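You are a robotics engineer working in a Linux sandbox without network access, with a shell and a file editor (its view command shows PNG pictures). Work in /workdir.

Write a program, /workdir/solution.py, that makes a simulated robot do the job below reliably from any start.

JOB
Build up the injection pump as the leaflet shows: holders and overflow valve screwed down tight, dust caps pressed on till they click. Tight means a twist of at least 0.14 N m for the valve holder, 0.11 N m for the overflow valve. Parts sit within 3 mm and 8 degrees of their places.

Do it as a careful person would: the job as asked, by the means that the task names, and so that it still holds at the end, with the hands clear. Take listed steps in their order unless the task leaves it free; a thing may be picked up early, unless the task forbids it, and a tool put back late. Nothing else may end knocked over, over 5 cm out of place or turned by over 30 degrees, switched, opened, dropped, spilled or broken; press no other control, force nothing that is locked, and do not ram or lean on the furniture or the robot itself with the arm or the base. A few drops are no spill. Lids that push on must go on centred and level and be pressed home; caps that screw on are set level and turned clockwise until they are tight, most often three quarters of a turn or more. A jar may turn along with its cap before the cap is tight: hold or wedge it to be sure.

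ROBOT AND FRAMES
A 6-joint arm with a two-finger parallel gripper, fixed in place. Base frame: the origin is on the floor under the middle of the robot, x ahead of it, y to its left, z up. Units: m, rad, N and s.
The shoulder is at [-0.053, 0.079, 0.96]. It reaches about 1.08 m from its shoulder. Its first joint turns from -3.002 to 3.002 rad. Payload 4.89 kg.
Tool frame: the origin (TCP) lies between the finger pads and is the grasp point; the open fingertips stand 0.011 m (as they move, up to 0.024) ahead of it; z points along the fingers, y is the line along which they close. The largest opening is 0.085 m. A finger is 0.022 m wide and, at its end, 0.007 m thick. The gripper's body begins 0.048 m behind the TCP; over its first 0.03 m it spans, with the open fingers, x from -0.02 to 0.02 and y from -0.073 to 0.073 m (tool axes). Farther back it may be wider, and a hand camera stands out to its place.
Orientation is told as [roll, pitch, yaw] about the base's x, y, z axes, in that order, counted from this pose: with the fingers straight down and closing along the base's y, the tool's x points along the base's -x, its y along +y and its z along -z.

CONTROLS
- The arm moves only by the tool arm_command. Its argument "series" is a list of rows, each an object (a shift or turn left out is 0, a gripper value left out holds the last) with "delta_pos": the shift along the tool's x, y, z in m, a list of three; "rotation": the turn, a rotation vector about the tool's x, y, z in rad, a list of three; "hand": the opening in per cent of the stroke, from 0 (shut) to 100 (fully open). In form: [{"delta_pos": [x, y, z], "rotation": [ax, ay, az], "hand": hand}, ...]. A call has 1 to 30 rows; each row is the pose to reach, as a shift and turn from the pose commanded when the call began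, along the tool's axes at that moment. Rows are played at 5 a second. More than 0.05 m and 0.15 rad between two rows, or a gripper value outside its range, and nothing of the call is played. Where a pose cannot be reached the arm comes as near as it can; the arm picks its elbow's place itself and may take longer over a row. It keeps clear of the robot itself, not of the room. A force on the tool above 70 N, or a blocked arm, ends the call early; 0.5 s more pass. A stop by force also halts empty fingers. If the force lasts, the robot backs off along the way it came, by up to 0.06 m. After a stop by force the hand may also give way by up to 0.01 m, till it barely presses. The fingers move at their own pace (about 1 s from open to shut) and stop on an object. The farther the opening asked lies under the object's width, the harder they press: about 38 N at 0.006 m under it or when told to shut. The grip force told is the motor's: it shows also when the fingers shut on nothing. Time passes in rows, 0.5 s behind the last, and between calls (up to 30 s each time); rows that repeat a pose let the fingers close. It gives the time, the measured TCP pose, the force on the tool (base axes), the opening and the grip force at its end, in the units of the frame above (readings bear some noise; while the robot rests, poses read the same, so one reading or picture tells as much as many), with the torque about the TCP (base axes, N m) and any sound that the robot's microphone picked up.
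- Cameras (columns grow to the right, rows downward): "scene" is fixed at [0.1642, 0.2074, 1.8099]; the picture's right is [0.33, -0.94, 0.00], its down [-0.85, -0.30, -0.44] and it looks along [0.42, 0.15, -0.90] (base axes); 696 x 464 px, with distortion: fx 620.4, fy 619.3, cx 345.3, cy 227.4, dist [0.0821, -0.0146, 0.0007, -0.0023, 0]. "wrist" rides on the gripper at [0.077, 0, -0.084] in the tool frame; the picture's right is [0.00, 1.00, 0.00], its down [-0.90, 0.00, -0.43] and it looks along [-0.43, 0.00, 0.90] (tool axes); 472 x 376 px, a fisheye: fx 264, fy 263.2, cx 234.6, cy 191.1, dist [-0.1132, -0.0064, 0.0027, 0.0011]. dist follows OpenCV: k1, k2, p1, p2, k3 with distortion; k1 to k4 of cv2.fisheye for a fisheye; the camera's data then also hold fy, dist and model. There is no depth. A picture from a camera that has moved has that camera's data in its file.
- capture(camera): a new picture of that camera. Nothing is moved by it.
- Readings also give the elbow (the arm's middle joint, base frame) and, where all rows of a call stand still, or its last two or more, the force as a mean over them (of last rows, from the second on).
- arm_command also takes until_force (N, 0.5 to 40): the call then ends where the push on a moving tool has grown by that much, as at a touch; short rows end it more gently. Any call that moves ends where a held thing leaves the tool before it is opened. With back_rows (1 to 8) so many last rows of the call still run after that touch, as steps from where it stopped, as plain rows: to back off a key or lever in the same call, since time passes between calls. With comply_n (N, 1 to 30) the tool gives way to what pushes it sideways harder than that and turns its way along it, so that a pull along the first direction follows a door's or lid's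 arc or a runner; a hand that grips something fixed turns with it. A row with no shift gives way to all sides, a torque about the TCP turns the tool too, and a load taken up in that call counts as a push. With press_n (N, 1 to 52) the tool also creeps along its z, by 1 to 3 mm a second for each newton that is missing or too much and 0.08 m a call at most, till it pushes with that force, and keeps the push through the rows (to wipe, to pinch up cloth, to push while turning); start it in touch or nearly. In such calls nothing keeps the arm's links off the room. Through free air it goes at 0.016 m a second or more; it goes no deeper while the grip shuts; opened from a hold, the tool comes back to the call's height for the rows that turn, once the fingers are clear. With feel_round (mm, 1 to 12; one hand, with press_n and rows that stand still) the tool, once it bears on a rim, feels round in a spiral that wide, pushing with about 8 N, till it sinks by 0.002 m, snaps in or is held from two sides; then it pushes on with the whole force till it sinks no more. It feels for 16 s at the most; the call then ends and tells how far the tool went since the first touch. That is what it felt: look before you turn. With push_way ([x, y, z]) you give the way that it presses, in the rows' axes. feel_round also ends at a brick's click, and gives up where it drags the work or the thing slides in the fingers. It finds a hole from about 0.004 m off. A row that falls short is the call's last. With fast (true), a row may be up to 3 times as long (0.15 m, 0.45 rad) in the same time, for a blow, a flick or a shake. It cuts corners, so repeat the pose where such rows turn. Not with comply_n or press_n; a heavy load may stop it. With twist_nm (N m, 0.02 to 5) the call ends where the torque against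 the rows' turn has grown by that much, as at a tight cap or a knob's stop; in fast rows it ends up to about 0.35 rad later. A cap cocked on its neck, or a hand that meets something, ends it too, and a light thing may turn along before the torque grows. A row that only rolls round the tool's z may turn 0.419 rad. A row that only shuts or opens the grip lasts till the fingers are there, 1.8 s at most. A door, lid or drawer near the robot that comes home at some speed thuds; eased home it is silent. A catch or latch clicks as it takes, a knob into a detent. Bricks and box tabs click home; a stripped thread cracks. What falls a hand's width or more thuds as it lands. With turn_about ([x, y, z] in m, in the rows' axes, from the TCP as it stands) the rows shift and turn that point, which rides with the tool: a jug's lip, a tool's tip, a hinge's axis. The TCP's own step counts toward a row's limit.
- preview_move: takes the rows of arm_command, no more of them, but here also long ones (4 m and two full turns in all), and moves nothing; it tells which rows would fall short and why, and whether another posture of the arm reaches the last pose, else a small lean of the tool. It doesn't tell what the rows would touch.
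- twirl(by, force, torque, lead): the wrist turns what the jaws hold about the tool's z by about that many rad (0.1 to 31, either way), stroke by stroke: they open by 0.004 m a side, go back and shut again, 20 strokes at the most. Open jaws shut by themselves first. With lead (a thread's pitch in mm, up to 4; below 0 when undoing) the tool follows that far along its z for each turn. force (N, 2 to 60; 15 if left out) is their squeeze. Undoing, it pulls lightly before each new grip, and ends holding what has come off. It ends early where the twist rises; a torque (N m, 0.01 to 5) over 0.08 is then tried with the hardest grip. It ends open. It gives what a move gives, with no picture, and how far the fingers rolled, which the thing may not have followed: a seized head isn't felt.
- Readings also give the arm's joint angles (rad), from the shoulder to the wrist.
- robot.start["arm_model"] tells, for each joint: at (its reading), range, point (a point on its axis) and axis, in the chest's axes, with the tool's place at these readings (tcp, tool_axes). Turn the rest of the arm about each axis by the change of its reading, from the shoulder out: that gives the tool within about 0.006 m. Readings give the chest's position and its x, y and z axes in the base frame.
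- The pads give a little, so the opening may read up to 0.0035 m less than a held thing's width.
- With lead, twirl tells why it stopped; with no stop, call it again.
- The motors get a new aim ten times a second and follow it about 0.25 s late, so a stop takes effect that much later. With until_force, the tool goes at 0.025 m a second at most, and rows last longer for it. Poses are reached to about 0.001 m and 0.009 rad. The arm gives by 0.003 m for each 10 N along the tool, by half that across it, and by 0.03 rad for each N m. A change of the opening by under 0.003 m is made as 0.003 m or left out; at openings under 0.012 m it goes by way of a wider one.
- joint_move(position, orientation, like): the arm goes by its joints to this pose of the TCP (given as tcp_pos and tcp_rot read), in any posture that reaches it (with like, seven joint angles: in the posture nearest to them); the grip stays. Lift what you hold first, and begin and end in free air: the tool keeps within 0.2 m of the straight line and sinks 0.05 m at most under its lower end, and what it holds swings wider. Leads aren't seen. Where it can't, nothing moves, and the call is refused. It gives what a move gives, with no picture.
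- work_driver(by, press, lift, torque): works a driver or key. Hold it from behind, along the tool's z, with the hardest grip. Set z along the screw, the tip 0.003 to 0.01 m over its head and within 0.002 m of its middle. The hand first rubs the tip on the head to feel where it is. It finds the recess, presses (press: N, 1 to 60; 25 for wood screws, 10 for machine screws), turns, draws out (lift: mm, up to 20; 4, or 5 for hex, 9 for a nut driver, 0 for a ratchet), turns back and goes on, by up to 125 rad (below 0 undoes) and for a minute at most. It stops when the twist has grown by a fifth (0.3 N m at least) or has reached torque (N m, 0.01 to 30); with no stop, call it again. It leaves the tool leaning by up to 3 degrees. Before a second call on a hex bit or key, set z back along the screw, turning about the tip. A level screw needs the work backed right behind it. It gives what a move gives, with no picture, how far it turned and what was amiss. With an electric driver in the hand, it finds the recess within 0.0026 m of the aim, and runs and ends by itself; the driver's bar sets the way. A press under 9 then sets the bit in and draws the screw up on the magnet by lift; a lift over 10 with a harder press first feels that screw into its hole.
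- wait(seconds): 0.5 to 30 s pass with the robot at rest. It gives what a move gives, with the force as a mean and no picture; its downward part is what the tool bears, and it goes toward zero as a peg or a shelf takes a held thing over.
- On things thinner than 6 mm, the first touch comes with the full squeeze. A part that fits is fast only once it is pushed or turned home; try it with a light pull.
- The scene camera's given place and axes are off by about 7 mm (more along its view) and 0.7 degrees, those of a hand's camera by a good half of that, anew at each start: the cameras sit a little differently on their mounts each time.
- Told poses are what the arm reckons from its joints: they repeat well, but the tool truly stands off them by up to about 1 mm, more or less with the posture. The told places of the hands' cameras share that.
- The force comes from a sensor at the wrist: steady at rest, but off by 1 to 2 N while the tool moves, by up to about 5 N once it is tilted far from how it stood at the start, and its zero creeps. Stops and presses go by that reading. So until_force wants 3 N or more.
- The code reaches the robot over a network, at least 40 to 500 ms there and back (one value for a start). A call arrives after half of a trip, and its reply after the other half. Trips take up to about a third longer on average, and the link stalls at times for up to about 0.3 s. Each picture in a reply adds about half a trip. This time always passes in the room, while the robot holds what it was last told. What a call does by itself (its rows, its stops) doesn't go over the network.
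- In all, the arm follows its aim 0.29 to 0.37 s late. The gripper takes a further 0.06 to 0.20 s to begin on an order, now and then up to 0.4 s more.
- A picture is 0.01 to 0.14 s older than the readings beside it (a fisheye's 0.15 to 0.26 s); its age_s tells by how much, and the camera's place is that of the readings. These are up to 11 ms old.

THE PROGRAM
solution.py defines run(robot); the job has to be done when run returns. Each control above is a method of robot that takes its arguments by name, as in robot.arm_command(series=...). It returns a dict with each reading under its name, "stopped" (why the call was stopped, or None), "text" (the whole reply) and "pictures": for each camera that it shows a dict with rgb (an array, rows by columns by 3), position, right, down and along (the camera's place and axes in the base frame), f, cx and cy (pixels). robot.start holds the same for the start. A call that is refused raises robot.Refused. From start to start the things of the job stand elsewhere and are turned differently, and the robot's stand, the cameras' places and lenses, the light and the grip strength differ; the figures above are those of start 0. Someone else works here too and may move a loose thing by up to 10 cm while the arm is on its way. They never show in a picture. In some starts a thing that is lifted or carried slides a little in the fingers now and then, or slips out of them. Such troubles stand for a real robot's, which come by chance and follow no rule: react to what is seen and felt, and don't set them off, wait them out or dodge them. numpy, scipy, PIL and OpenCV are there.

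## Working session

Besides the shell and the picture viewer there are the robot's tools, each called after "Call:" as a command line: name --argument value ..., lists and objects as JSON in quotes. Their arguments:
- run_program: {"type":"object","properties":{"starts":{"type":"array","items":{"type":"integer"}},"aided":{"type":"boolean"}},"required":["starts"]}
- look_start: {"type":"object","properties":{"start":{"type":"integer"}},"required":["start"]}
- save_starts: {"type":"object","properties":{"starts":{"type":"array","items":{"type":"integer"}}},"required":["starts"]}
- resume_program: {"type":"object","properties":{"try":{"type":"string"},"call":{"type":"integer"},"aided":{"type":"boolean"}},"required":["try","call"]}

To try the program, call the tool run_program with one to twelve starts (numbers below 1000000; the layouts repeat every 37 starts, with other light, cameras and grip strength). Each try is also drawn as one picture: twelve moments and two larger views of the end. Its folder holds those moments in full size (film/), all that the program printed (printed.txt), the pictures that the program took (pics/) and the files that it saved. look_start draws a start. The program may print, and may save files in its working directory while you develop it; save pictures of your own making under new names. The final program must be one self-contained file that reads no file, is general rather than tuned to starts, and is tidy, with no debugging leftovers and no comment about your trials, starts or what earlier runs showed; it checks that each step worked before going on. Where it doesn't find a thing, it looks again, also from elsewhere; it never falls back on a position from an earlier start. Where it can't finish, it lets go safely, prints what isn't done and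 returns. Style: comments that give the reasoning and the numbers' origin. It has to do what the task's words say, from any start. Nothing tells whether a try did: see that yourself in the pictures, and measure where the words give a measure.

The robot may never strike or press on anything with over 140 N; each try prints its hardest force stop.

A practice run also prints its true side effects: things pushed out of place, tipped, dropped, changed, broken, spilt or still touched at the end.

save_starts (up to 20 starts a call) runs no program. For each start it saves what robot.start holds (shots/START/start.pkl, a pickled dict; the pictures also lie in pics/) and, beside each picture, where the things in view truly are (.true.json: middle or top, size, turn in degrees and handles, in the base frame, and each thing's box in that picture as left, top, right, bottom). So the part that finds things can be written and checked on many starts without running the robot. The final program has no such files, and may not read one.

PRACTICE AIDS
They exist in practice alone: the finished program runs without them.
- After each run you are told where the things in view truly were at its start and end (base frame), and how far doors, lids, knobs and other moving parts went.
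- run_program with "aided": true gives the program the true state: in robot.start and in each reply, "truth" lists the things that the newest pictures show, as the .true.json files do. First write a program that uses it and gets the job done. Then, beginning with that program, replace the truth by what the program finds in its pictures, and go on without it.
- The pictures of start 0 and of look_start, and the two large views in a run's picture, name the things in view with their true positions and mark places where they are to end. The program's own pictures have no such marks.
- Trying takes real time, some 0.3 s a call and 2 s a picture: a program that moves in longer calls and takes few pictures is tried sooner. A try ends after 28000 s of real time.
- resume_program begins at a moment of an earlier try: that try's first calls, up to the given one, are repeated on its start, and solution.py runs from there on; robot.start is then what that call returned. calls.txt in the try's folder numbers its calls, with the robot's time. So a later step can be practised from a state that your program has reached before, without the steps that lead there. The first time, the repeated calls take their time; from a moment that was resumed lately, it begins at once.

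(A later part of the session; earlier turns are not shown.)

```bash
cd /workdir && cat src/s5* src/s6*
```

```text
# ---------------------------------------------------------------------------------------------
# Finding the pump, and calibrating the hand camera on its five ports.
# ---------------------------------------------------------------------------------------------

def spot_pump(view, bench_height):
    """A rough pose of the pump from a row of five dark spots in a plain grey face, or None."""
    cell, level = 2 * MM, bench_height + PUMP_TOP
    ticks = np.arange(-0.45, 0.45, cell)
    grid = np.stack([*np.meshgrid(view.eye[0] + ticks, view.eye[1] + ticks),
                     np.full((len(ticks),) * 2, level)], -1)
    pixels = view.project(grid).astype(np.float32)
    seen = np.log(cv2.remap(view.light, pixels, None, cv2.INTER_LINEAR) + 0.01)
    grey = seen.mean(2)
    radius = np.hypot(*np.meshgrid(*[np.arange(-11, 12)] * 2)) * cell / MM

    def mean_over(image, mask):
        return cv2.filter2D(image, -1, (mask / mask.sum()).astype(np.float32))

    ring = (radius > 14) & (radius < 21)
    around = mean_over(grey, ring)
    uneven = np.sqrt(np.maximum(mean_over(grey ** 2, ring) - around ** 2, 0))
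    coloured = np.abs(mean_over(seen[..., 0] - seen[..., 2], ring))
    dark = (around - mean_over(grey, radius < 7.5) - uneven - 0.5 * coloured) * view.shows(pixels)
    spread = maximum_filter(dark, 5)
    spots = np.argwhere((dark == maximum_filter(dark, 9)) & (dark > 0.05))
    spots = spots[np.argsort(-dark[tuple(spots.T)])[:60]]
    span, shares = PORT_X[-1] - PORT_X[0], (PORT_X - PORT_X[0]) / np.ptp(PORT_X)
    best, found = 0.15, None
    for first, last in itertools.permutations(spots, 2):
        scale = span / (np.linalg.norm(last - first) * cell)
        if 0.8 < scale < 1.25:
            row = np.rint(first + shares[:, None] * (last - first)).astype(int)
            between = (row[1:] + row[:-1]) // 2
            score = spread[tuple(row.T)].min() - max(0, dark[tuple(between.T)].max())
            if score > best:
                # The row's apparent length tells how far from the camera it really is.
                best = score
                found = view.eye + (grid[tuple(row[[0, -1]].T)] - view.eye) * scale
    if found is None:
        return None
    along = unit(found[1] - found[0])
    return pose(found[0] - PORT_X[0] * along - PUMP_TOP * UP, turn(np.arctan2(*along[1::-1]) * UP))


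def port_rims(pump, wider=0.0):
    ring = heading(np.arange(32) * np.pi / 16)
    return moved(pump, np.vstack([[x, 0, PUMP_TOP] + ring * (radius + wider)
                                  for x, radius in zip(PORT_X, PORT_RADIUS)]))


def match_rims(view, pump, roam):
    """Where the ports' rims really are in a picture: which rim points were found, their pixels,
    the outward directions there, and how well the five rims agree with the picture."""
    rims = port_rims(pump)
    pixels = view.project(rims)
    loops = pixels.reshape(5, -1, 2)
    along = unit(np.roll(loops, -1, 1) - np.roll(loops, 1, 1)).reshape(-1, 2)
    outward = along[:, ::-1] * [1, -1]
    outward *= np.sign(np.sum(outward * (view.project(port_rims(pump, MM)) - pixels), 1))[:, None]
    usable = view.shows(pixels) & ~view.hidden(rims, [], skin=5 * MM)
    pixels, outward = pixels[usable], outward[usable]
    grey = view.light.mean(2)
    soft = np.log(cv2.GaussianBlur(grey, (0, 0), 1.2) + 0.02)
    shifts = np.array(list(itertools.product(range(-roam, roam + 1), repeat=2)))[:, None]
    rise = (sample(soft, pixels + shifts + 1.5 * outward)
            - sample(soft, pixels + shifts - 1.5 * outward))
    agreement = np.clip(rise, -0.4, 0.4).mean(1) / 0.4
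    pixels = pixels + shifts[agreement.argmax()]
    steps = np.arange(-4, 4.01, 0.25)
    profile = sample(grey, pixels[:, None] + outward[:, None] * steps[:, None], order=3)
    at, rise = peak_of(profile[:, 8:] - profile[:, :-8])
    pixels = pixels + outward * (steps[4] + at * 0.25)[:, None]
    sharp = rise > 0.15 * profile.max(1)
    return np.flatnonzero(usable)[sharp], pixels[sharp], outward[sharp], agreement.max()


def calibrate(views, pump, correction):
    """Fit the camera's error on its mount and the pump's pose to the rims in all the views.

    Returns both and the median miss in pixels.
    """
    def pump_at(x):
        return pose(pump[:3, 3] + x[6:9], turn(x[9] * UP) @ pump[:3, :3])

    def misses(x):
        rims, out = port_rims(pump_at(x)), []
        for view, (which, pixels, outward, _) in zip(views, matches):
            view.correct(x[:6])
            # x[10]: the bright face bleeds into the dark ports by a part of a pixel.
            out.append(np.sum((view.project(rims[which]) - pixels) * outward, 1) - x[10] / MM)
        # The mount is told to be off by some 4 mm and 0.4 degrees.
        return np.concatenate([*out, x[:3] / (4 * MM), x[3:6] / (0.4 * DEG)])

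    x = np.r_[correction, np.zeros(5)]
    for roam in (16, 4, 0, 0):
        for view in views:
            view.correct(x[:6])
        matches = [match_rims(view, pump_at(x), roam) for view in views]
        x = least_squares(misses, x, loss="soft_l1", f_scale=0.3, x_scale=MM).x
    return x[:6], pump_at(x), np.median(np.abs(misses(x)))
# ---------------------------------------------------------------------------------------------
# Finding the loose things. Every pixel is given shares of a few shades; a part is found where
# the drawing of its model covers the shades that its surfaces have.
# ---------------------------------------------------------------------------------------------

# Mean and spread of log brightness, log red/green and log blue/green. They count from the
# bench's wood in the same picture, which takes out the exposure and the colour cast.
SHADES = {"wood":   (-0.2, 0.5, 0.02, 0.07, -0.02, 0.11),
          "shadow": (-1.3, 0.6, 0.12, 0.11, -0.18, 0.2),
          "blue":   (-0.7, 0.8, -1.0, 0.25, 1.5, 0.35),
          "pink":   (-0.9, 0.8, 1.1, 0.4, 0.3, 0.15),
          "red":    (-1.6, 0.9, 2.6, 0.5, 0.25, 0.3),
          "green":  (-1.4, 0.9, -1.7, 0.55, -0.6, 0.5),
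          "yellow": (-1.1, 1.0, 0.25, 0.25, -1.5, 0.45),
          "glint":  (1.05, 0.3, -0.2, 0.13, -0.3, 0.45),
          "grey":   (-0.3, 1.1, -0.28, 0.09, 0.52, 0.14),
          "dark":   (-3.0, 0.7, -0.2, 0.2, 0.45, 0.35)}
# How much each shade speaks for or against a surface. Polished steel mirrors what it stands on,
# and the bench shows through a spring.
#                       wood shadow blue  pink  red   green yellow glint grey  dark
SURFACES = {"red":    (-1.0, -1.0, -1.0, 1.0, 1.0, -1.0, -1.0, -1.0, -0.5, 0.3),
            "green":  (-0.5, -0.5, -0.5, -0.5, -0.5, 1.0, -0.5, -0.5, -0.5, 0.0),
            "brass":  (-1.0, -0.3, -1.0, -0.5, -1.0, -1.0, 1.0, 1.0, 0.1, 0.1),
            "steel":  (-1.0, -0.3, -0.7, -0.7, -1.0, -1.0, -0.3, 0.8, 1.0, 0.6),
            "black":  (-1.0, -0.3, -1.0, -0.7, -1.0, -1.0, -0.5, 0.3, 0.7, 1.0),
            "mirror": (-0.2, 0.4, -0.2, -0.2, -0.5, -0.5, -0.2, 0.8, 0.9, 0.6)}
# The surface by which parts are first noticed; the plain ones come last.
MARKS = {"brass": ["holder"], "red": ["cap"], "green": ["spring"], "steel": ["overflow", "valve"]}
CELL = 3 * MM            # of the grids on which the views are put together


def tones_of(view):
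    red, green, blue = np.moveaxis(np.log(view.light + 0.004), -1, 0)
    return np.stack([(red + green + blue) / 3, red - green, blue - green], -1)


def wood_colour(views, pump):
    """The colour of the bench in front of the pump, most of which is bare."""
    strip = moved(pump.frame, box_points(-150, 150, -170, -80, 0, 0, 6))
    found = []
    for view in views:
        pixels = view.project(strip)
        u, v = pixels[view.shows(pixels) & ~view.hidden(strip, [pump])].astype(int).T
        found.append(tones_of(view)[v, u, 1:])
    return np.median(np.vstack(found), 0)


def read(image, pixels):
    return cv2.remap(np.ascontiguousarray(image, np.float32), pixels, None, cv2.INTER_LINEAR)


def disc(radius):
    return cv2.getStructuringElement(cv2.MORPH_ELLIPSE, (2 * int(radius) + 1,) * 2)


class Evidence:
    """What each pixel of a view says: a few colour maps, votes for each surface, and edges."""

    def __init__(self, view, bench):
        self.view = view
        tones = tones_of(view)
        wooden = np.abs(tones[..., 1:] - bench.wood).max(-1) < 0.12
        tones -= np.median(tones[wooden], 0) if wooden.sum() > 500 else [-1.2, *bench.wood]
        table = np.array(list(SHADES.values()), np.float32)
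        apart = np.square((tones[..., None, :] - table[:, ::2]) / table[:, 1::2]).sum(-1)
        shares = (1 + apart / 8) ** -5.5 / table[:, 1::2].prod(1)      # bells with wide skirts
        shares /= shares.sum(-1, keepdims=True) + 0.02
        shade = dict(zip(SHADES, np.moveaxis(shares, -1, 0)))
        self.blue, self.bluish = np.float16(shade["blue"]), np.float16(tones[..., 2])

        pixels = np.stack(np.meshgrid(*map(np.arange, view.rgb.shape[1::-1])), -1)
        rays = view.rays(pixels)

        def reach(solid, skin=1.5 * MM):
            return solid.reach(view.eye, rays, skin) if solid else np.full(wooden.shape, np.inf)

        plate, brass, steel = (reach(Solid(bench.pump.frame, boxes))
                               for boxes in ([FOOT_PLATE], PUMP_BRASS, PUMP_STEEL))
        seen = view.shows(pixels) & np.isinf(reach(hand_solid(view.tool, view.opening)))
        self.known = seen & np.isinf(np.minimum(brass, steel))
        # Down to this height a ray is not stopped by the hand or the pump.
        self.lowest = np.where(seen, view.eye[2] + np.minimum(steel, 2) * np.minimum(rays[..., 2], 0),
                               9).astype(np.float32)
        if bench.top:
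            seen &= reach(bench.leaflet, 8 * MM) >= steel
            self.known &= seen & np.isfinite(reach(bench.top, -2 * MM))

        self.votes = np.float16(shares @ np.array(list(SURFACES.values())).T)
        self.votes[..., 0] -= 1.3 * shade["pink"] * np.isfinite(plate)
        self.votes *= self.known[..., None]
        # Against the pump or the floor only the three strong colours tell.
        for index, name in enumerate(("red", "green", "yellow")):
            self.votes[..., index] += shade[name] * (seen & ~self.known & np.isinf(brass))

        # Edges across and down the picture, scaled so that any clear edge peaks near 1.
        soft = cv2.GaussianBlur(view.light, (0, 0), 0.7)
        slopes = np.abs(np.gradient(soft, axis=(1, 0))).sum(-1)
        scale = cv2.dilate(np.hypot(*slopes), disc(2)) + 0.06 * soft.sum(-1) + 0.005
        self.edges = np.float16((slopes / scale - 0.2) * self.known)

    def spend(self, part):
        """Pixels that belong to one part can speak for no other."""
        mask = np.zeros(self.known.shape, np.uint8)
        for rim in self.view.project(moved(part.frame, rims_of(part.kind))):
            cv2.fillConvexPoly(mask, cv2.convexHull(np.int32(rim * 16)), 1, shift=4)
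        inside = cv2.dilate(mask, disc(1)) > 0
        self.votes[inside] = np.minimum(self.votes[inside], 0)

    def pixels(self, points):
        return np.float32(self.view.project(points)).reshape(-1, points.shape[-2], 2)

    def at(self, image, points):
        return read(image, self.pixels(points)).reshape(points.shape[:-1])

    def worth(self, points):
        """How well the view shows the points: near and steep views count most."""
        way, pixels = self.view.eye - points, self.pixels(points)
        lowest = cv2.remap(self.lowest, pixels, None, cv2.INTER_NEAREST, borderValue=9)
        clear = lowest.reshape(way.shape[:-1]) < points[..., 2] + 12 * MM
        return clear * (0.2 * np.maximum(way[..., 2], 0) / np.sum(way ** 2, -1)) ** 2


class Blend:
    """Averages images of several views at a set of points."""

    def __init__(self, evidence, points):
        self.pixels = [one.pixels(points) for one in evidence]
        self.worth = np.array([np.float32(one.worth(points)) for one in evidence])
        self.weights = self.worth ** 2 / (np.sum(self.worth ** 2, 0) + 1e-9)

    def of(self, images):
        return sum(weight * read(image, pixels).reshape(weight.shape)
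                   for weight, image, pixels in zip(self.weights, images, self.pixels))


class Patch:
    """The votes and edges of one view round a place, on a grid of the given cell size."""

    def __init__(self, evidence, kind, place, radius, cell):
        self.view, self.kind, self.size = evidence.view, kind, 2 * int(radius / cell) + 1
        self.zoom = np.linalg.norm(place - self.view.eye) / self.view.focal[0] / cell
        self.shift = self.size // 2 - self.zoom * self.view.project(place)

        def cut(image, offset=(0, 0)):
            warp = np.c_[np.eye(2) * self.zoom, self.shift - offset]
            return cv2.warpAffine(np.float32(image), warp, (self.size,) * 2, flags=cv2.INTER_CUBIC)

        self.known = cut(evidence.known)
        self.votes = np.array([cut(evidence.votes[..., list(SURFACES).index(section[4])])
                               for section in PROFILES[kind]])
        # An edge under the drawing's outline counts like a strip of 2 mm with the right shade.
        self.edges = [cut(image, offset) * 2 * MM / cell
                      for image, offset in zip(evidence.edges, np.eye(2) / 2)]

    def project(self, points):
        return self.view.project(points) * self.zoom + self.shift

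    def draw(self, frame):
        """The part's sections by number, the far ones painted first; and their outlines."""
        rims = np.int32(self.project(moved(frame, rims_of(self.kind))) * 16)
        eye = (self.view.eye - frame[:3, 3]) @ frame[:3, 2] / MM
        near = [abs((z0 + z1) / 2 - eye) for z0, z1, *_ in PROFILES[self.kind]]
        drawing = np.zeros((self.size + 1,) * 2, np.uint8)
        for index in np.argsort(near)[::-1]:
            cv2.fillConvexPoly(drawing, cv2.convexHull(rims[index]), int(index) + 1, shift=4)
        inner = drawing[:-1, :-1]
        return inner.copy(), (inner != drawing[:-1, 1:], inner != drawing[1:, :-1])

    def score(self, frame):
        drawing, outlines = self.draw(frame)
        covered = np.flatnonzero(drawing)
        return (self.votes.reshape(len(self.votes), -1)[drawing.flat[covered] - 1, covered].sum()
                + sum(edges[outline].sum() for edges, outline in zip(self.edges, outlines)))

    def scores(self, part, shifts):
        """The scores of the part at many small shifts at once."""
        drawing, outlines = self.draw(part.frame)
        masks = [*(drawing == number + 1 for number in range(len(self.votes))), *outlines]
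        left, top, width, height = cv2.boundingRect(np.uint8(drawing))
        corner = np.maximum([left - 1, top - 1], 0)
        box = np.s_[corner[1]:top + height + 1, corner[0]:left + width + 1]
        table = sum(cv2.matchTemplate(image, np.float32(mask[box]), cv2.TM_CCORR)
                    for image, mask in zip([*self.votes, *self.edges], masks))
        return sample(table, self.project(part.middle + shifts) - self.project(part.middle) + corner)


def resting(kind, place, axes):
    """The frame of a part whose middle is over the place and whose lowest point is level with it."""
    half = PROFILES[kind][-1][1] * MM / 2
    lowest = (rims_of(kind) @ axes[2]).min()
    return pose([*(place[:2] - half * axes[:2, 2]), place[2] - lowest], axes)


def is_hexagon(kind):
    return any(section[3] for section in PROFILES[kind])


def likely_turns(kind, propped):
    """How a part can rest: on its foot, on its head, on its side, or propped on an edge."""
    spins = turn(np.arange(0, 60, 15 if is_hexagon(kind) else 60)[:, None] * DEG * UP)
    round_about = turn(np.arange(0, 360, 18)[:, None] * DEG * UP)
    lying = [axes @ turn(tilt * DEG * EY) for axes in round_about
             for tilt in ((90, 66, 114) if propped else (90,))]
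    if len(PROFILES[kind]) == 1:                 # both ends look alike
        return [*spins, *lying[:len(lying) // 2]]
    return [*spins, *lying, *(spins @ turn(np.pi * EX) if is_hexagon(kind) else [])]


def fit_part(kind, evidence, seed, bench):
    """The pose near the seed in which the part agrees best with the views, or None."""
    half = PROFILES[kind][-1][1] * MM / 2
    patches = [Patch(one, kind, seed, half + 24 * MM, 1.1 * MM) for one in evidence]
    levels = bench.levels_near(seed, half + 15 * MM)
    ticks = np.arange(-15, 15.1, 1.2) * MM
    places = np.stack(np.meshgrid(seed[0] + ticks, seed[1] + ticks, levels), -1).reshape(-1, 3)
    guesses = []
    for axes in likely_turns(kind, propped=len(levels) > 1):
        part = Part(kind, pose(seed - half * axes[:, 2], axes))
        shifts = places + (Part(kind, resting(kind, np.zeros(3), axes)).middle - seed)
        scores = sum(patch.scores(part, shifts) for patch in patches).reshape(-1, len(levels))
        for level, best in enumerate(scores.argmax(0)):
            place = places[best * len(levels) + level]
            guess = Part(kind, resting(kind, place, axes))
            guesses.append((scores[best, level] * bench.likelihood(guess), place, axes))
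    guesses.sort(key=lambda guess: -guess[0])
    # Refine the best guess, and close runners-up that point quite another way.
    cell = min(np.linalg.norm(one.view.eye - seed) for one in evidence) / 500
    tried, fits = [], []
    for score, place, axes in guesses:
        if (score > 0.8 * guesses[0][0] > 0 and len(tried) < 3
                and all(axes[:, 2] @ axis < 0.7 for axis in tried)):
            tried.append(axes[:, 2])
            fits += polish(kind, evidence, place, axes, cell)
    return max(fits, key=lambda fit: fit.score * bench.likelihood(fit), default=None)


def polish(kind, evidence, place, axes, cell):
    """Refine a resting pose, first at its tilt and then freely; gives both."""
    first = Part(kind, resting(kind, place, axes))
    patches = [Patch(one, kind, first.middle, first.length / 2 + 14 * MM, cell) for one in evidence]
    area = sum(np.count_nonzero(patch.draw(first.frame)[0]) for patch in patches)

    def frame_at(x):
        return resting(kind, place + x[:3], turn(x[3] * UP) @ axes @ turn(x[4:]))

    def score(x):
        frame = frame_at(x)
        # The second term: heights are known to a millimetre or two.
        return sum(patch.score(frame) for patch in patches) - area * (x[2] / (12 * MM)) ** 2

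    spin = 0.1 * (is_hexagon(kind) or abs(axes[2, 2]) < 0.9)
    level = climb(score, np.zeros(7), [MM, MM, MM, spin, 0, 0, 0], 3)
    free = climb(score, level[0], [MM, MM, MM, 0, 0.12, 0.12, 0.15 * is_hexagon(kind)], 3)
    fits = []
    for x, value in (level, free):
        part = Part(kind, frame_at(x))
        known = np.concatenate([patch.known[patch.draw(part.frame)[0] > 0] for patch in patches])
        part.score = value * cell ** 2
        part.likeness = value / max(known.sum(), 0.6 * len(known), 1)
        fits.append(part)
    return fits


def squared(part, bench):
    """A part that stands nearly upright on a top stands exactly upright, and exactly on it."""
    frame = part.frame
    if part.axis[2] < 0 and len(PROFILES[part.kind]) == 1:
        frame = turned_over(part).frame
    levels = np.array(bench.levels_near(part.middle, 8 * MM))
    level = levels[np.abs(levels - part.points()[:, 2].min()).argmin()]
    if abs(frame[2, 2]) > 0.985 and abs(level - part.points()[:, 2].min()) < 3 * MM:
        axis = np.sign(frame[2, 2]) * UP
        across = unit(frame[:3, 0] * [1, 1, 0])
        frame = resting(part.kind, [*part.middle[:2], level],
                        np.column_stack([across, np.cross(axis, across), axis]))
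    return Part(part.kind, frame, part.likeness)


def turned_over(part):
    return Part(part.kind, part.frame @ pose(part.length * UP, turn(np.pi * EX)))


def find_parts(evidence, bench, grid):
    """All parts over a grid of points at about their height."""
    blend = Blend(evidence, grid)
    searched = (blend.worth.max(0) > 0.08) & (bench.top.distance(grid * [1, 1, 0]
                                                                 + bench.height * UP) < CELL)
    parts = []
    for mark, kinds in MARKS.items():
        left = searched.copy()
        for _ in range(40):
            votes = [np.maximum(one.votes[..., list(SURFACES).index(mark)], 0) for one in evidence]
            strength = cv2.GaussianBlur(blend.of(votes), (0, 0), 4 * MM / CELL) * left
            if strength.max() < 0.2:
                break
            spot = np.unravel_index(strength.argmax(), strength.shape)
            worth = blend.worth[:, spot[0], spot[1]]
            best = [evidence[i] for i in np.argsort(-worth)[:3] if worth[i] > 0.2 * worth.max()]
            fits = [fit_part(kind, best, grid[spot], bench) for kind in kinds]
            fits = [fit for fit in fits if fit and fit.likeness > 0.35
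                    and all(other.distance(fit.middle) > 2 * MM for other in parts + bench.parts)]
            if fits:
                parts.append(squared(max(fits, key=lambda fit: fit.score), bench))
                for one in evidence:
                    one.spend(parts[-1])
            left &= np.linalg.norm(grid - grid[spot], axis=-1) > (6 if fits else 14) * MM
    return parts


def has_moved(part, evidence):
    """Whether a view that shows the part's place fails to show the part there."""
    patch = Patch(evidence, part.kind, part.middle, part.length / 2 + 18 * MM, 0.5 * MM)
    known = patch.known[patch.draw(part.frame)[0] > 0]
    ticks = np.arange(-8, 8.1, 0.5) * MM
    shifts = np.stack(np.meshgrid(ticks, ticks, 0), -1).reshape(-1, 3)
    scores = patch.scores(part, shifts) / max(known.sum(), 1)
    here = scores[np.linalg.norm(shifts, axis=1) < 2.2 * MM].max()
    LOG('has_moved', part.kind, 'known %.2f here %.2f max %.2f' % (known.mean(), here, scores.max()), shifts[scores.argmax()] * 1000)
    return known.mean() > 0.4 and here < max(0.2, 0.9 * scores.max())


def hollowness(cap, views):
    """How much darker than its rim the middle of a cap's top end is, as a logarithm; None if no
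    view faces that end. A closed end is lit evenly."""
    end = moved(cap.frame, cap.length * UP)
    ring = heading(np.arange(24) * np.pi / 12) @ cap.frame[:3, :3].T
    rim, middle = end + 7.2 * MM * ring, end + 2.5 * MM * ring
    steps = []
    for view in views:
        if unit(view.eye - end) @ cap.axis > 0.55 and not view.hidden(rim, []).any():
            red = np.log(view.light[..., 0] + 0.004)
            steps.append(np.median(sample(red, view.project(rim)))
                         - np.median(sample(red, view.project(middle))))
    return max(steps, default=None)


def fit_board(boxes, evidence, frame, steps):
    """Move a board's outline onto the border of the blue; gives it and the share that agrees."""
    _, length, _, width, _, height = np.array(boxes[0]) * MM
    share = np.linspace(-0.9, 0.9, 16)[:, None]
    sides = [(EX * length, EY * width), (EY * width, EX * length)]
    rim = np.vstack([sign * out + share * along for out, along in sides for sign in (1, -1)])
    outward = np.repeat([EX, -EX, EY, -EY], len(share), 0)
    worth = np.array([one.worth(moved(frame, rim + height * UP)) ** 2 for one in evidence])
    weights = worth / (worth.sum(0) + 0.01)

    def frame_at(x):
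        return frame @ pose([x[0], x[1], 0], turn(x[2] * UP))

    def contrast(x):
        board, total = frame_at(x), 0
        for one, weight in zip(evidence, weights):
            if weight.max() > 0.03:
                # Where the camera sees a side of the board, the blue ends at its foot.
                facing = np.sum((moved(inverse(board), one.view.eye) - rim) * outward, 1) > 0
                border = rim + ~facing[:, None] * height * UP
                blue = one.at(one.blue, moved(board, border + aside * outward))
                total += weight @ (blue[:3] - blue[3:]).mean(0)
        return total / (weights.sum() + 1e-9)

    aside = np.array([-1, -2.5, -6, 1, 2.5, 6])[:, None, None] * MM
    x, agreement = climb(contrast, np.zeros(3), steps)
    return Solid(frame_at(x), boxes), agreement


def find_boards(evidence, bench, grid):
    """Boards are blue patches of the right size; their rings tell which way round they lie."""
    blue = Blend(evidence, grid + 10 * MM * UP).of([one.blue for one in evidence])
    patches = cv2.morphologyEx(np.uint8(blue > 0.5), cv2.MORPH_OPEN, disc(3))
    boards = []
    for outline in cv2.findContours(patches, cv2.RETR_EXTERNAL, cv2.CHAIN_APPROX_NONE)[0]:
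        points = np.float32(grid[outline[:, 0, 1], outline[:, 0, 0], :2])
        middle, size, angle = cv2.minAreaRect(points)
        if not 0.015 < np.prod(size) < 0.05:
            continue
        frame = pose([*middle, bench.height], turn((angle + 90 * (size[1] > size[0])) * DEG * UP))
        board, agreement = max((fit_board(boxes, evidence, frame, [4 * MM, 4 * MM, 0.03])
                                for boxes in BOARDS), key=lambda fit: fit[1])
        rings = np.vstack([box_points(*box.ravel() / MM, 2) for box in board.boxes[1:]])
        ways = [board.frame, board.frame @ pose(rotation=turn(np.pi * UP))]
        edges = [one.edges.sum(0) * (one.blue > 0.5) for one in evidence]
        board.frame = max(ways, key=lambda way: Blend(evidence, moved(way, rings)).of(edges).mean())
        if agreement > 0.4:
            boards.append(board)
    return boards


def find_top_and_leaflet(evidence, bench, grid):
    """The bench's top and the leaflet's foot: floor and paper are bluer than the wood."""
    blend = Blend(evidence, grid)
    seen = blend.worth.max(0) > 0.02
    bluish = cv2.medianBlur(np.float32(blend.of([one.bluish for one in evidence])), 3)
    wood = cv2.morphologyEx(np.uint8(seen & (bluish < 0.13)), cv2.MORPH_OPEN, disc(2))
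    outline = max(cv2.findContours(wood, cv2.RETR_EXTERNAL, cv2.CHAIN_APPROX_NONE)[0],
                  key=cv2.contourArea)
    # The pump is bolted on square with the bench. The back edge is beyond the arm's reach.
    x, y, _ = moved(inverse(bench.pump.frame), grid[outline[:, 0, 1], outline[:, 0, 0]]).T / MM
    left, right, front = np.percentile(x, 3), np.percentile(x, 97), np.percentile(y, 8)
    top = Solid(bench.pump.frame, [(left, right, front, 380, -5, 0)])

    # The paper begins at a straight line of its width; the bench shows before it and beside it.
    paper = np.float32(np.clip((bluish - 0.25) / 0.15, -1, 1) * seen * (bluish < 0.8))
    half = LEAFLET_WIDTH / 2
    probes = [(box_points(8 - half, half - 8, 5, 17, 0, 0, 12), 1),
              (box_points(-half, half, -17, -5, 0, 0, 12), -1),
              *[(box_points(*sorted((side * (half + 10), side * (half + 46))), 4, 16, 0, 0, 12), -3)
                for side in (1, -1)]]
    points = np.vstack([points for points, _ in probes])
    signs = np.concatenate([np.full(len(points), sign) for points, sign in probes])
    corner = moved(inverse(bench.pump.frame), grid[0, 0])

    def contrast(x):
        cells = (points @ turn(x[2] * UP).T + [x[0], x[1], 0] - corner) / CELL
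        return signs @ read(paper, np.float32(cells[None, :, :2]))[0] / np.abs(signs).sum()

    tries = itertools.product(np.arange(-0.3, 0.31, 0.04), np.arange(0.08, 0.3, 0.012),
                              np.arange(-36, 37, 4) * DEG)
    x, agreement = climb(contrast, max(tries, key=contrast), [0.02, 0.006, 0.03])
    frame = bench.pump.frame @ pose([x[0], x[1], 0], turn(x[2] * UP) @ turn(-LEAFLET_LEAN * EX))
    return top, Solid(frame, [LEAFLET_BOX]) if agreement > 0.3 else bench.leaflet
```

```bash
cd /workdir && cat src/s7* src/s8*
```

```text
# ---------------------------------------------------------------------------------------------
# Getting about and looking.
# ---------------------------------------------------------------------------------------------

NARROW = 0.03            # the fingers' opening while the empty hand travels and looks
CLEAR = 0.045            # no loose part stands higher, not even a valve on a board (40 mm)


def upright(tool):
    """The pose with the lean taken out of it."""
    z = tool[:3, 2]
    return pose(tool[:3, 3], turn(unit(np.cross(z, -UP)) * angle_between(z, -UP)) @ tool[:3, :3])


def tool_turns(leans, sides, spins):
    """Tool orientations: each lean from the vertical, to each side, at each spin; and the leans."""
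    swings = [lean * heading(side) for lean in leans
              for side in np.arange(sides if lean else 1) * 2 * np.pi / sides]
    spun = turn(np.arange(spins)[:, None] * 2 * np.pi / spins * UP) @ TOOL_DOWN
    return ((turn(swings)[:, None] @ spun).reshape(-1, 3, 3),
            np.repeat(np.linalg.norm(swings, axis=1), spins))


class Mover:
    """Moves the hand about the bench without touching anything, and takes pictures."""

    def __init__(self, robot):
        self.robot = robot
        self.arm = Arm(robot)
        self.kinematics = self.arm.kinematics
        self.bench = Bench(self.kinematics)
        self.correction = np.zeros(6)
        self.load = None                 # the carried part, with its frame in the tool's frame

    def shoot(self):
        return View(self.arm.picture(), self.arm.opening, self.correction)

    def room_at(self, tool, opening=None, **options):
        opening = self.arm.opening if opening is None else opening
        return self.bench.hand_room(tool, opening, self.load, **options)

    def raised(self, tools, height):
        """The poses lifted to a height, and drawn towards the robot if the reach needs that."""
        lifted = shifted(tools, np.maximum(0, height - tools[..., 2, 3])[..., None] * UP)
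        inward = unit((self.kinematics.base - tools[..., :3, 3]) * [1, 1, 0])
        for _ in range(60):
            within = self.kinematics.joints(lifted)[..., 2:3] > self.kinematics.limits[2, 0]
            if within.all():
                break
            lifted = shifted(lifted, 5 * MM * inward * ~within)
        return lifted

    def cruising(self, tool):
        """The least height for travel, at which the hand clears any loose part, known or not.

        A part is carried no higher than that, since it bounces the farther the deeper it falls.
        """
        if self.load is None:
            return self.bench.height + CLEAR + 0.065       # the fingertips, with 40 mm to spare
        points = np.vstack([self.load.points(), hand_points(round(self.arm.opening, 3))[0]])
        return self.bench.height + CLEAR - (points @ tool[2, :3]).min()

    def swing(self, corners, step, step_turn):
        """Poses on a way on which all joints turn evenly from corner to corner.

        Such a way cannot leave the arm's reach; where it would sag, it is lifted.
        """
        path = []
        for start, end in zip(corners, corners[1:]):
            first, last = self.kinematics.joints(np.array([start, end]))
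            count, excess = 1, np.inf
            while excess > 1 and count < 400:
                leg = self.raised(self.kinematics.links(np.linspace(first, last, count + 1))[3],
                                  np.linspace(start[2, 3], end[2, 3], count + 1))
                steps = inverse(leg[:-1]) @ leg[1:]
                excess = max(np.linalg.norm(steps[:, :3, 3], axis=1).max() / step,
                             np.linalg.norm(turn_of(steps[:, :3, :3]), axis=1).max() / step_turn)
                count = int(np.ceil(count * max(excess, 1)))
            path += list(leg[1:])
        return path

    def detours(self, goal):
        """Corners by which a part can go round the pump rather than high over it: they lie on a
        lane 0.15 m in front of it, well away from the bench's edge."""
        pump, start = self.bench.pump.frame, self.arm.tool
        halfway = self.kinematics.links(self.kinematics.joints(np.array([start, goal])).mean(0))[3]
        first, second = (shifted(tool, -((inverse(pump) @ tool)[1, 3] + 0.15) * pump[:3, 1])
                         for tool in (start, halfway))
        return [second], [first], [first, second]

    def route(self, goal, opening=None):
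        """The lowest free way up, across and down to the goal, as its corners; or None."""
        start = self.arm.tool

        def room(tool):
            return self.room_at(tool, opening, forearm=0.04)

        def free(tool):
            # 15 mm of room; less only over and close by an end that has less itself.
            needed = min(15 * MM, *[little + 0.15 * np.linalg.norm((tool - end)[:3, 3] * [1, 1, 0.1])
                                    for end, little in ends])
            return room(tool) > max(needed - MM, -0.5)

        ends = [(tool, 0.6 * room(tool)) for tool in (start, goal)]
        extras = np.array([0, 15, 30, 50, 75, 110, 160, 220, 290]) * MM
        ways = [*itertools.product(extras, [[], *(self.detours(goal) if self.load else [])]),
                # A leaning hand may swing its camera into the forearm; an upright one cannot.
                *itertools.product(extras, [[upright(start), upright(goal)]])]
        for extra, between in ways:
            corners = [self.raised(tool, self.cruising(tool) + extra)
                       for tool in (start, *between, goal)]
            if np.isnan(self.kinematics.joints(np.array(corners))).any():
                continue
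            path = [*self.swing(corners, 0.02, 0.1), *line(start, corners[0], 0.015),
                    *line(corners[-1], goal, 0.015)]
            if all(map(free, path[::4])) and all(map(free, path)):
                return corners
        return None

    def travel(self, goal, opening=None, corners=None):
        """Go to a pose in free air, setting the empty fingers on the way."""
        opening = opening if self.load is None else None
        corners = corners or self.route(goal, max(self.arm.opening, opening or 0))
        if corners is None:
            raise Trouble("no free way to the next pose")
        first, last = corners[0], corners[-1]
        # The arm follows late and cuts corners, so a corner's pose is given twice. A part is
        # carried at 0.15 m a second, so that it would not fly far if it slipped.
        path = [*line(self.arm.tool, first), first] if first[2, 3] > self.arm.tool[2, 3] else []
        path += [*self.swing(corners, 0.045 if self.load is None else 0.03, 0.14), last]
        stopped = self.arm.play(path, opening=opening)
        distance, angle = gap_between(self.arm.tool, goal)
        if not stopped and (distance > 3 * MM or angle > 0.02):
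            stopped = self.arm.play([*line(self.arm.tool, goal, 0.03), goal])
        distance, angle = gap_between(self.arm.tool, goal)
        if stopped or distance > 8 * MM or angle > 0.05:
            raise Trouble(f"the arm did not get to its goal ({stopped or 'out of reach'})")

    def look(self, target, distance, awkward, leans=(0, 15, 30, 45), ups=(-3, 10, 22, 30)):
        """Take a picture of a point from about that distance.

        awkward(directions) rates the directions from the point to the camera; ups are the
        angles above the picture's middle at which the point may appear (the fingers are below).
        """
        turns, lean = tool_turns(np.array(leans) * DEG, 8, 16)
        options = []
        for up, aside, farther in itertools.product(ups, (0, -18, 18), (1, 1.2, 1.5, 1.9)):
            ray = CAMERA_MOUNT[:3, :3] @ unit([np.tan(aside * DEG), -np.tan(up * DEG), 1])
            back = -turns @ ray
            tools = pose(target + back * distance * farther - turns @ CAMERA_MOUNT[:3, 3], turns)
            joints = self.kinematics.joints(tools)
            wrist_way = np.abs(joints[:, 5] - self.kinematics.joints(self.arm.tool)[5])
            cost = (awkward(back) + lean / (30 * DEG) + 0.3 * np.nan_to_num(wrist_way)
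                    + 0.2 * np.abs(joints[:, 5]) + abs(aside) / 60 + 4 * (farther - 1))
            good = self.kinematics.allowed(joints) & (back[:, 2] > 0.2)
            options += zip(cost[good], tools[good])
        options.sort(key=lambda option: option[0])
        blocked = 0
        for _, tool in options[:2500]:
            sight = np.linspace(target, moved(tool, CAMERA_MOUNT[:3, 3]), 24)[3:]
            if any(solid.distance(sight).min() < 6 * MM for solid in self.bench.fixtures()):
                continue
            opening = max(self.arm.opening, NARROW)
            if self.room_at(tool, opening) < 18 * MM:
                continue
            corners = self.route(tool, opening)
            if corners:
                self.travel(tool, NARROW, corners)
                return self.shoot()
            blocked += 1
            if blocked > 8:
                break
        raise Trouble("no place to look from")

    def look_from(self, target, direction, distance, **options):
        return self.look(target, distance,
                         lambda back: (angle_between(back, direction) / (12 * DEG)) ** 2, **options)

    def creep(self, goal, slowly=8 * MM, force=4.0):
        """Go straight to a pose, or till something resists; tells whether anything did.

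        A stop takes 0.3 s and the arm gives 0.3 mm a newton. So at 5 mm a second, on the last
        stretch, the push grows by only some 5 N more; at 15 mm a second by 15 N.
        """
        way = goal[:3, 3] - self.arm.tool[:3, 3]
        path = [self.arm.tool]
        if np.linalg.norm(way) > slowly + MM:
            path += list(line(path[0], shifted(goal, -slowly * unit(way)), 3 * MM))
        return bool(self.arm.play([*path[1:], *line(path[-1], goal, MM)], until_force=force))

    def rise(self, by):
        self.arm.go(self.raised(self.arm.tool, self.arm.tool[2, 3] + by), 0.02)

    def find_pump(self):
        """Look round from high above the bench till the pump shows, then go closer."""
        base, here = self.kinematics.base, self.arm.tool[:3, 3]
        bearing = np.arctan2(*(here - base)[1::-1])
        sides = sorted(np.arange(-1.5, 1.6, 0.5), key=lambda side: abs(side - bearing / 2))
        for radius, side in itertools.product((0.68, 0.54, 0.76), sides):
            # The hand leans outwards, so that its fingers hide nothing within the arm's reach.
            axes = turn(side * UP) @ leaning(12 * DEG)
            self.travel(pose(base + radius * heading(side) + 0.17 * UP, axes), NARROW)
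            pump = spot_pump(self.shoot(), self.bench.height)
            if pump is None:
                continue
            # A second picture from closer by must show the same row.
            middle = moved(pump, [0.025, 0, PUMP_TOP])
            axes = turn(np.arctan2(*(middle - base)[1::-1]) * UP) @ TOOL_DOWN
            self.travel(self.raised(pose(middle + 0.04 * axes[:, 0], axes), middle[2] + 0.17))
            view = self.shoot()
            pump = spot_pump(view, pump[2, 3])
            if pump is None or np.linalg.norm(moved(pump, [0.025, 0, PUMP_TOP]) - middle) > 0.04:
                continue
            # The small port marks the drive end.
            other_way = pump @ pose([PORT_X[0] + PORT_X[-1], 0, 0], turn(np.pi * UP))
            scores = [match_rims(view, frame, 4)[3] for frame in (pump, other_way)]
            if max(scores) > 0.5:
                return (pump, other_way)[int(np.argmax(scores))], view
        raise Trouble("the pump was not found")

    def set_pump(self, frame):
        self.bench.pump = Solid(frame, PUMP_BOXES)
        self.bench.height = frame[2, 3]

    def measure_pump(self):
        """Find the pump and calibrate the camera on it."""
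        pump, view = self.find_pump()
        self.set_pump(pump)
        # Till the leaflet has been measured, keep out of all the room behind the pump.
        self.bench.leaflet = Solid(pump @ pose([0, 0.06, 0], turn(-24 * DEG * EX)),
                                   [(-350, 350, 0, 200, 0, 310)])
        views, middle = [view], moved(pump, [0.025, 0, PUMP_TOP])
        # Turning the hand about the vertical shows the mount's error across the tool; leaning
        # it shows the error along the tool.
        for spin, lean, distance in ((0, -25, 0.17), (0, 0, 0.16), (70, 0, 0.17), (140, 0, 0.17),
                                     (70, 22, 0.17), (-70, 22, 0.17), (-140, 0, 0.17),
                                     (-70, 0, 0.17)):
            axes = pump[:3, :3] @ turn((90 + spin) * DEG * UP) @ leaning(-lean * DEG)
            tool = pose(middle - axes @ moved(CAMERA_MOUNT, distance * UP), axes)
            if self.room_at(tool) > 15 * MM and self.route(tool, NARROW):
                self.travel(tool)
                views.append(self.shoot())
        self.correction, pump, miss = calibrate(views, pump, self.correction)
        if len(views) < 5 or miss > 0.6:
            raise Trouble("the camera could not be calibrated on the pump")
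        self.set_pump(pump)
        return views
# ---------------------------------------------------------------------------------------------
# Choosing grips. Only an upright part, taken from above, goes to the pump. Any other is first
# stood on a free spot of the bench; if no grip allows that, it is laid down there.
# ---------------------------------------------------------------------------------------------

# For mounting: the width between the pads, and how high over the part's foot the fingertips may
# be. They have to stay above the pump when the part is in, so a valve is held by its stem.
MOUNTING_GRIPS = {"valve": (6.6, (22, 23.5)), "spring": (10.5, (8, 11, 14)),
                  "holder": (24, (14,)), "overflow": (19, (15,)), "cap": (17, (5, 8))}
STEEPEST = 66 * DEG      # at a greater lean the gripper's body meets the bench
STANDING, LAYING = 3, 9  # what the extra handling costs, against the costs of a tight fit


class Grip:
    """A tool pose on a part. up is the direction in the tool's frame that is to point up when
    the part is put down; a grip for mounting gives none, as it keeps the part upright."""

    def __init__(self, part, tool, width, opening, up):
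        self.part, self.tool, self.width, self.opening = part, tool, width, opening
        self.held = Part(part.kind, inverse(tool) @ part.frame)
        self.mounts, self.up, self.way_out = up is None, self.held.axis if up is None else up, UP
        # A hexagon that is taken by its corners may roll onto its flats.
        flats, sides = widest_section(part.kind)[2:]
        self.narrowest = flats if sides and width < flats / 0.86 else width


def widest_section(kind):
    z0, z1, width, sides, _ = max(PROFILES[kind], key=lambda row: row[2] * (row[1] - row[0]))
    return z0 * MM, z1 * MM, width * MM, sides


def corner_drop(lean):
    """How much lower than its middle the corner of a leaning fingertip is."""
    return 11 * MM * np.sin(lean)


def mounting_options(part, lean):
    """Options are (cost, tool axes, width, fingertip places, their extra costs, up)."""
    width, heights = MOUNTING_GRIPS[part.kind]
    hexagon = is_hexagon(part.kind)
    aside, height = np.reshape(np.meshgrid([0] if hexagon else [0, -3, 3, -6, 6], heights), (2, -1))
    extra = abs(aside) / 5 + (height - heights[0]) / 6
    offsets = np.stack([aside * MM, 0 * aside, height * MM + corner_drop(lean)], 1)
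    for spin in np.arange(30, 390, 60 if hexagon else 15) * DEG:
        spun = part.frame @ pose(rotation=turn(spin * UP))
        yield 0.0, spun[:3, :3] @ leaning(lean), width * MM, moved(spun, offsets), extra, None


def pad_places(axes, middle):
    """Fingertip places round a point: the point's offsets across the pad and from its end."""
    across, deep = np.reshape(np.meshgrid(np.arange(-10, 10.1, 2.5), np.arange(-4, 17)), (2, -1))
    return middle + (deep[:, None] * axes[:, 2] - across[:, None] * axes[:, 0]) * MM, across, deep


def level_with(axis):
    """Up, in the tool's frame, when that axis lies level and the tool is as steep as can be."""
    return unit(axis * axis[2] - UP)


def side_options(part, stand):
    """Grips across the part's widest section, from any slant."""
    z0, z1, width, sides = widest_section(part.kind)
    first = 0 if sides else np.arctan2(*part.frame[2, 1::-1])     # with the pads side by side
    along = np.linspace(z0 - z1, z1 - z0, 41) / 2
    spins, slants = np.arange(0, 360, 30 if sides else 7.5), np.arange(-172.5, 181, 7.5)
    slanted = turn(slants[:, None] * DEG * EY) @ TOOL_DOWN
    for spin, axes in ((spin, axes) for spin in spins
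                       for axes in part.frame[:3, :3] @ turn((first + spin * DEG) * UP) @ slanted):
        if -axes[2, 2] < np.cos(STEEPEST) or abs(axes[2, 1]) > 0.55:
            continue
        axis = part.axis @ axes
        up = axis if stand else level_with(axis)
        if stand and part.kind == "spring" and up[2] > 0:         # either end may be its foot
            up = -up
        lean, new_lean = angle_between(axes[:, 2], -UP), angle_between(up, -UP)
        if new_lean > STEEPEST:
            continue
        # The pads touch the part along a line, of which 4 mm must lie well inside their edges.
        # Their ends are rounded, so a point counts in full only from 4 mm up the finger.
        places, across, deep = pad_places(axes, moved(part.frame, (z0 + z1) / 2 * UP))
        on_pad = ((abs(across[:, None] + along * axis[0] / MM) < 10)
                  * np.clip((deep[:, None] - along * axis[2] / MM - 1) / 3, 0, 1))
        length = on_pad.mean(1) * (z1 - z0) / MM
        extra = np.maximum(10 - length, 0) ** 2 / 10 + (abs(across) + abs(deep - 6)) / 12
        corners = bool(sides) and spin % 60 == 0
        cost = (lean ** 2 + new_lean ** 2 + 0.3 * corners + 2 * abs(axes[2, 1])
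                + (STANDING if stand else LAYING))
        yield (cost, axes, width / 0.866 if corners else width, places[length > 4],
               extra[length > 4], up)


def end_options(part):
    """Grips on both end faces, for a part that lies hard against something."""
    for flip, roll in itertools.product((90, -90), np.arange(0, 360, 10)):
        axes = part.frame[:3, :3] @ turn(roll * DEG * UP) @ turn(flip * DEG * EX)
        lean = angle_between(axes[:, 2], -UP)
        if lean < STEEPEST and abs(axes[2, 1]) < 0.55:
            places, across, deep = pad_places(axes, part.middle)
            good = (abs(across) < 8) & (deep > 1.5)
            extra = abs(across) / 6 + np.maximum(6 - deep, 0) / 3
            yield LAYING + 2 + lean ** 2, axes, part.length, places[good], extra[good], -UP


def squeeze_cost(room):
    """Fingertips like 3 mm of room, the sum of the errors of eye and arm; they need 1 mm."""
    return np.where(room < MM, np.inf, 0.8 * np.maximum(3 - room / MM, 0) ** 2)


def cheapest_grip(bench, part, options, failures):
    """The option and fingertip place that cost least, with the room round the hand counted in."""
    least, found = np.inf, None
    for cost, axes, width, places, extra, up in sorted(options, key=lambda option: option[0]):
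        if cost >= least:
            break
        tools = pose(places - fingertip(width) * axes[:, 2], axes)
        joints = bench.kinematics.joints(tools)
        shut, body = hand_points(round(width, 3))
        # A middling wrist and a bent elbow move best.
        costs = cost + extra + 0.15 * abs(joints[:, 5]) + 6 * np.maximum(0.45 - joints[:, 2], 0)
        if up is not None:
            # Put down, the part should reach the bench first, or at least come within 2 mm of it.
            foot = ((part.points() - tools[:, None, :3, 3]) @ axes @ up).min(1)
            costs += squeeze_cost(((shut @ up).min() - foot + 4 * MM) * 0.55)
            costs += squeeze_cost(((body @ up).min() - foot) / 3)
        for failure in failures:
            if gap_between(pose(rotation=axes), failure)[1] < 0.3:
                costs += 2 * (np.linalg.norm(tools[:, :3, 3] - failure[:3, 3], axis=1) < 0.02)
        good = (bench.kinematics.allowed(joints)
                & (tools[:, 2, 3] + (shut @ axes[2]).min() > bench.height))
        for gap, surcharge in ((6 * MM, 0), (4 * MM, 0.5), (2.5 * MM, 1.5)):
            good &= costs + surcharge < least
            if not good.any():
                break
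            # Heights are known best, and a light touch from above is harmless: hence the 1.5 mm.
            tips = np.vstack([shut[::3], hand_points(round(width + 2 * gap, 3))[0]]) @ axes.T
            room = bench.room(tools[good, None, :3, 3] + tips + 1.5 * MM * UP, part, most=4 * MM)
            totals = costs[good] + surcharge + squeeze_cost(room)
            for index in np.argsort(totals)[::8]:
                if totals[index] < least:
                    grip = Grip(part, tools[good][index], width, width + 2 * gap, up)
                    total = totals[index] + way_out_cost(bench, grip)
                    if total < least:
                        least, found = total, grip
    if found: found.cost = least   # dev
    return found


def way_out_cost(bench, grip):
    """Choose the way to and from the part: straight up if that is free, else along the fingers."""
    cost = squeeze_cost(bench.body_room(grip.tool, grip.opening) / 3)
    tips = hand_points(round(grip.opening, 3))[0]
    for way in (UP, unit(UP - grip.tool[:3, 2]), -grip.tool[:3, 2]) if cost < np.inf else ():
        path = [shifted(grip.tool, way * back) for back in np.array([6, 14, 24, 35, 50]) * MM]
        if all(bench.room(moved(tool, tips), grip.part) > MM
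               and bench.body_room(tool, grip.opening) > 3 * MM for tool in path):
            grip.way_out = way
            return cost
    return np.inf


def choose_grip(bench, part, failures, lean):
    """The grip that brings the part nearest to being mounted by a hand with that lean, or None."""
    options = [*side_options(part, stand=True), *side_options(part, stand=False),
               *end_options(part), *(mounting_options(part, lean) if part.axis[2] > 0.999 else [])]
    return cheapest_grip(bench, part, options, failures)


def free_spots(bench, near):
    """Bare spots of the bench within easy reach from above, the roomy and near ones first."""
    (left, front, _), (right, _, _) = bench.top.low + 0.06, bench.top.high - 0.06
    ticks = np.meshgrid(np.arange(left, right, 0.02), np.arange(front, 0.04, 0.02), 0)
    spots = moved(bench.pump.frame, np.stack(ticks, -1).reshape(-1, 3))
    room = np.min([thing.distance(spots + 5 * MM * UP)
                   for thing in bench.fixtures() + bench.parts], 0)
    reach = np.linalg.norm((spots - bench.kinematics.base)[:, :2], axis=1)
    cost = (np.linalg.norm(spots - near, axis=1) + 12 * np.maximum(0.05 - room, 0)
            + 3 * np.maximum(reach - 0.76, 0))
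    good = (room > 0.028) & (reach > 0.42) & (reach < 0.86)
    return spots[good][np.argsort(cost[good])]


def resting_places(bench, held, up, opening, now):
    """Tool poses that set the held part on a free spot with up pointing up, the best first."""
    level = turn(np.pi * EX) @ turn(unit(np.cross(up, -UP)) * angle_between(up, -UP))
    turns = turn(np.arange(24)[:, None] * 15 * DEG * UP) @ level
    tips, body = hand_points(round(opening, 3))
    foot = (held.points() @ up).min()
    enough = min(12 * MM, (body @ up).min() - foot - MM)
    from_above = moved(pose(0.03 * UP, bench.pump.frame[:3, :3] @ TOOL_DOWN), body)
    for spot in free_spots(bench, (now[:3, 3] + bench.port(2)) / 2)[:150]:
        if bench.room(from_above + spot) < 0.01:     # no room to take it again
            continue
        tools = pose(spot - turns @ (held.middle + (foot - held.middle @ up) * up), turns)
        joints = bench.kinematics.joints(tools)
        costs = np.abs(joints - bench.kinematics.joints(now))[:, 3:].sum(1) + abs(joints[:, 5])
        # A lying part can best be stood up when its top points at the robot.
        costs -= 8 * turns @ held.axis @ unit((bench.kinematics.base - spot) * [1, 1, 0])
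        good = bench.kinematics.allowed(joints)
        for tool in tools[good][np.argsort(costs[good])][:8]:
            if (bench.body_room(tool, opening) > enough
                    and bench.body_room(shifted(tool, 0.05 * UP), opening) > enough
                    and bench.room(moved(tool, tips) + 8 * MM * UP) > 4 * MM):
                yield tool
```

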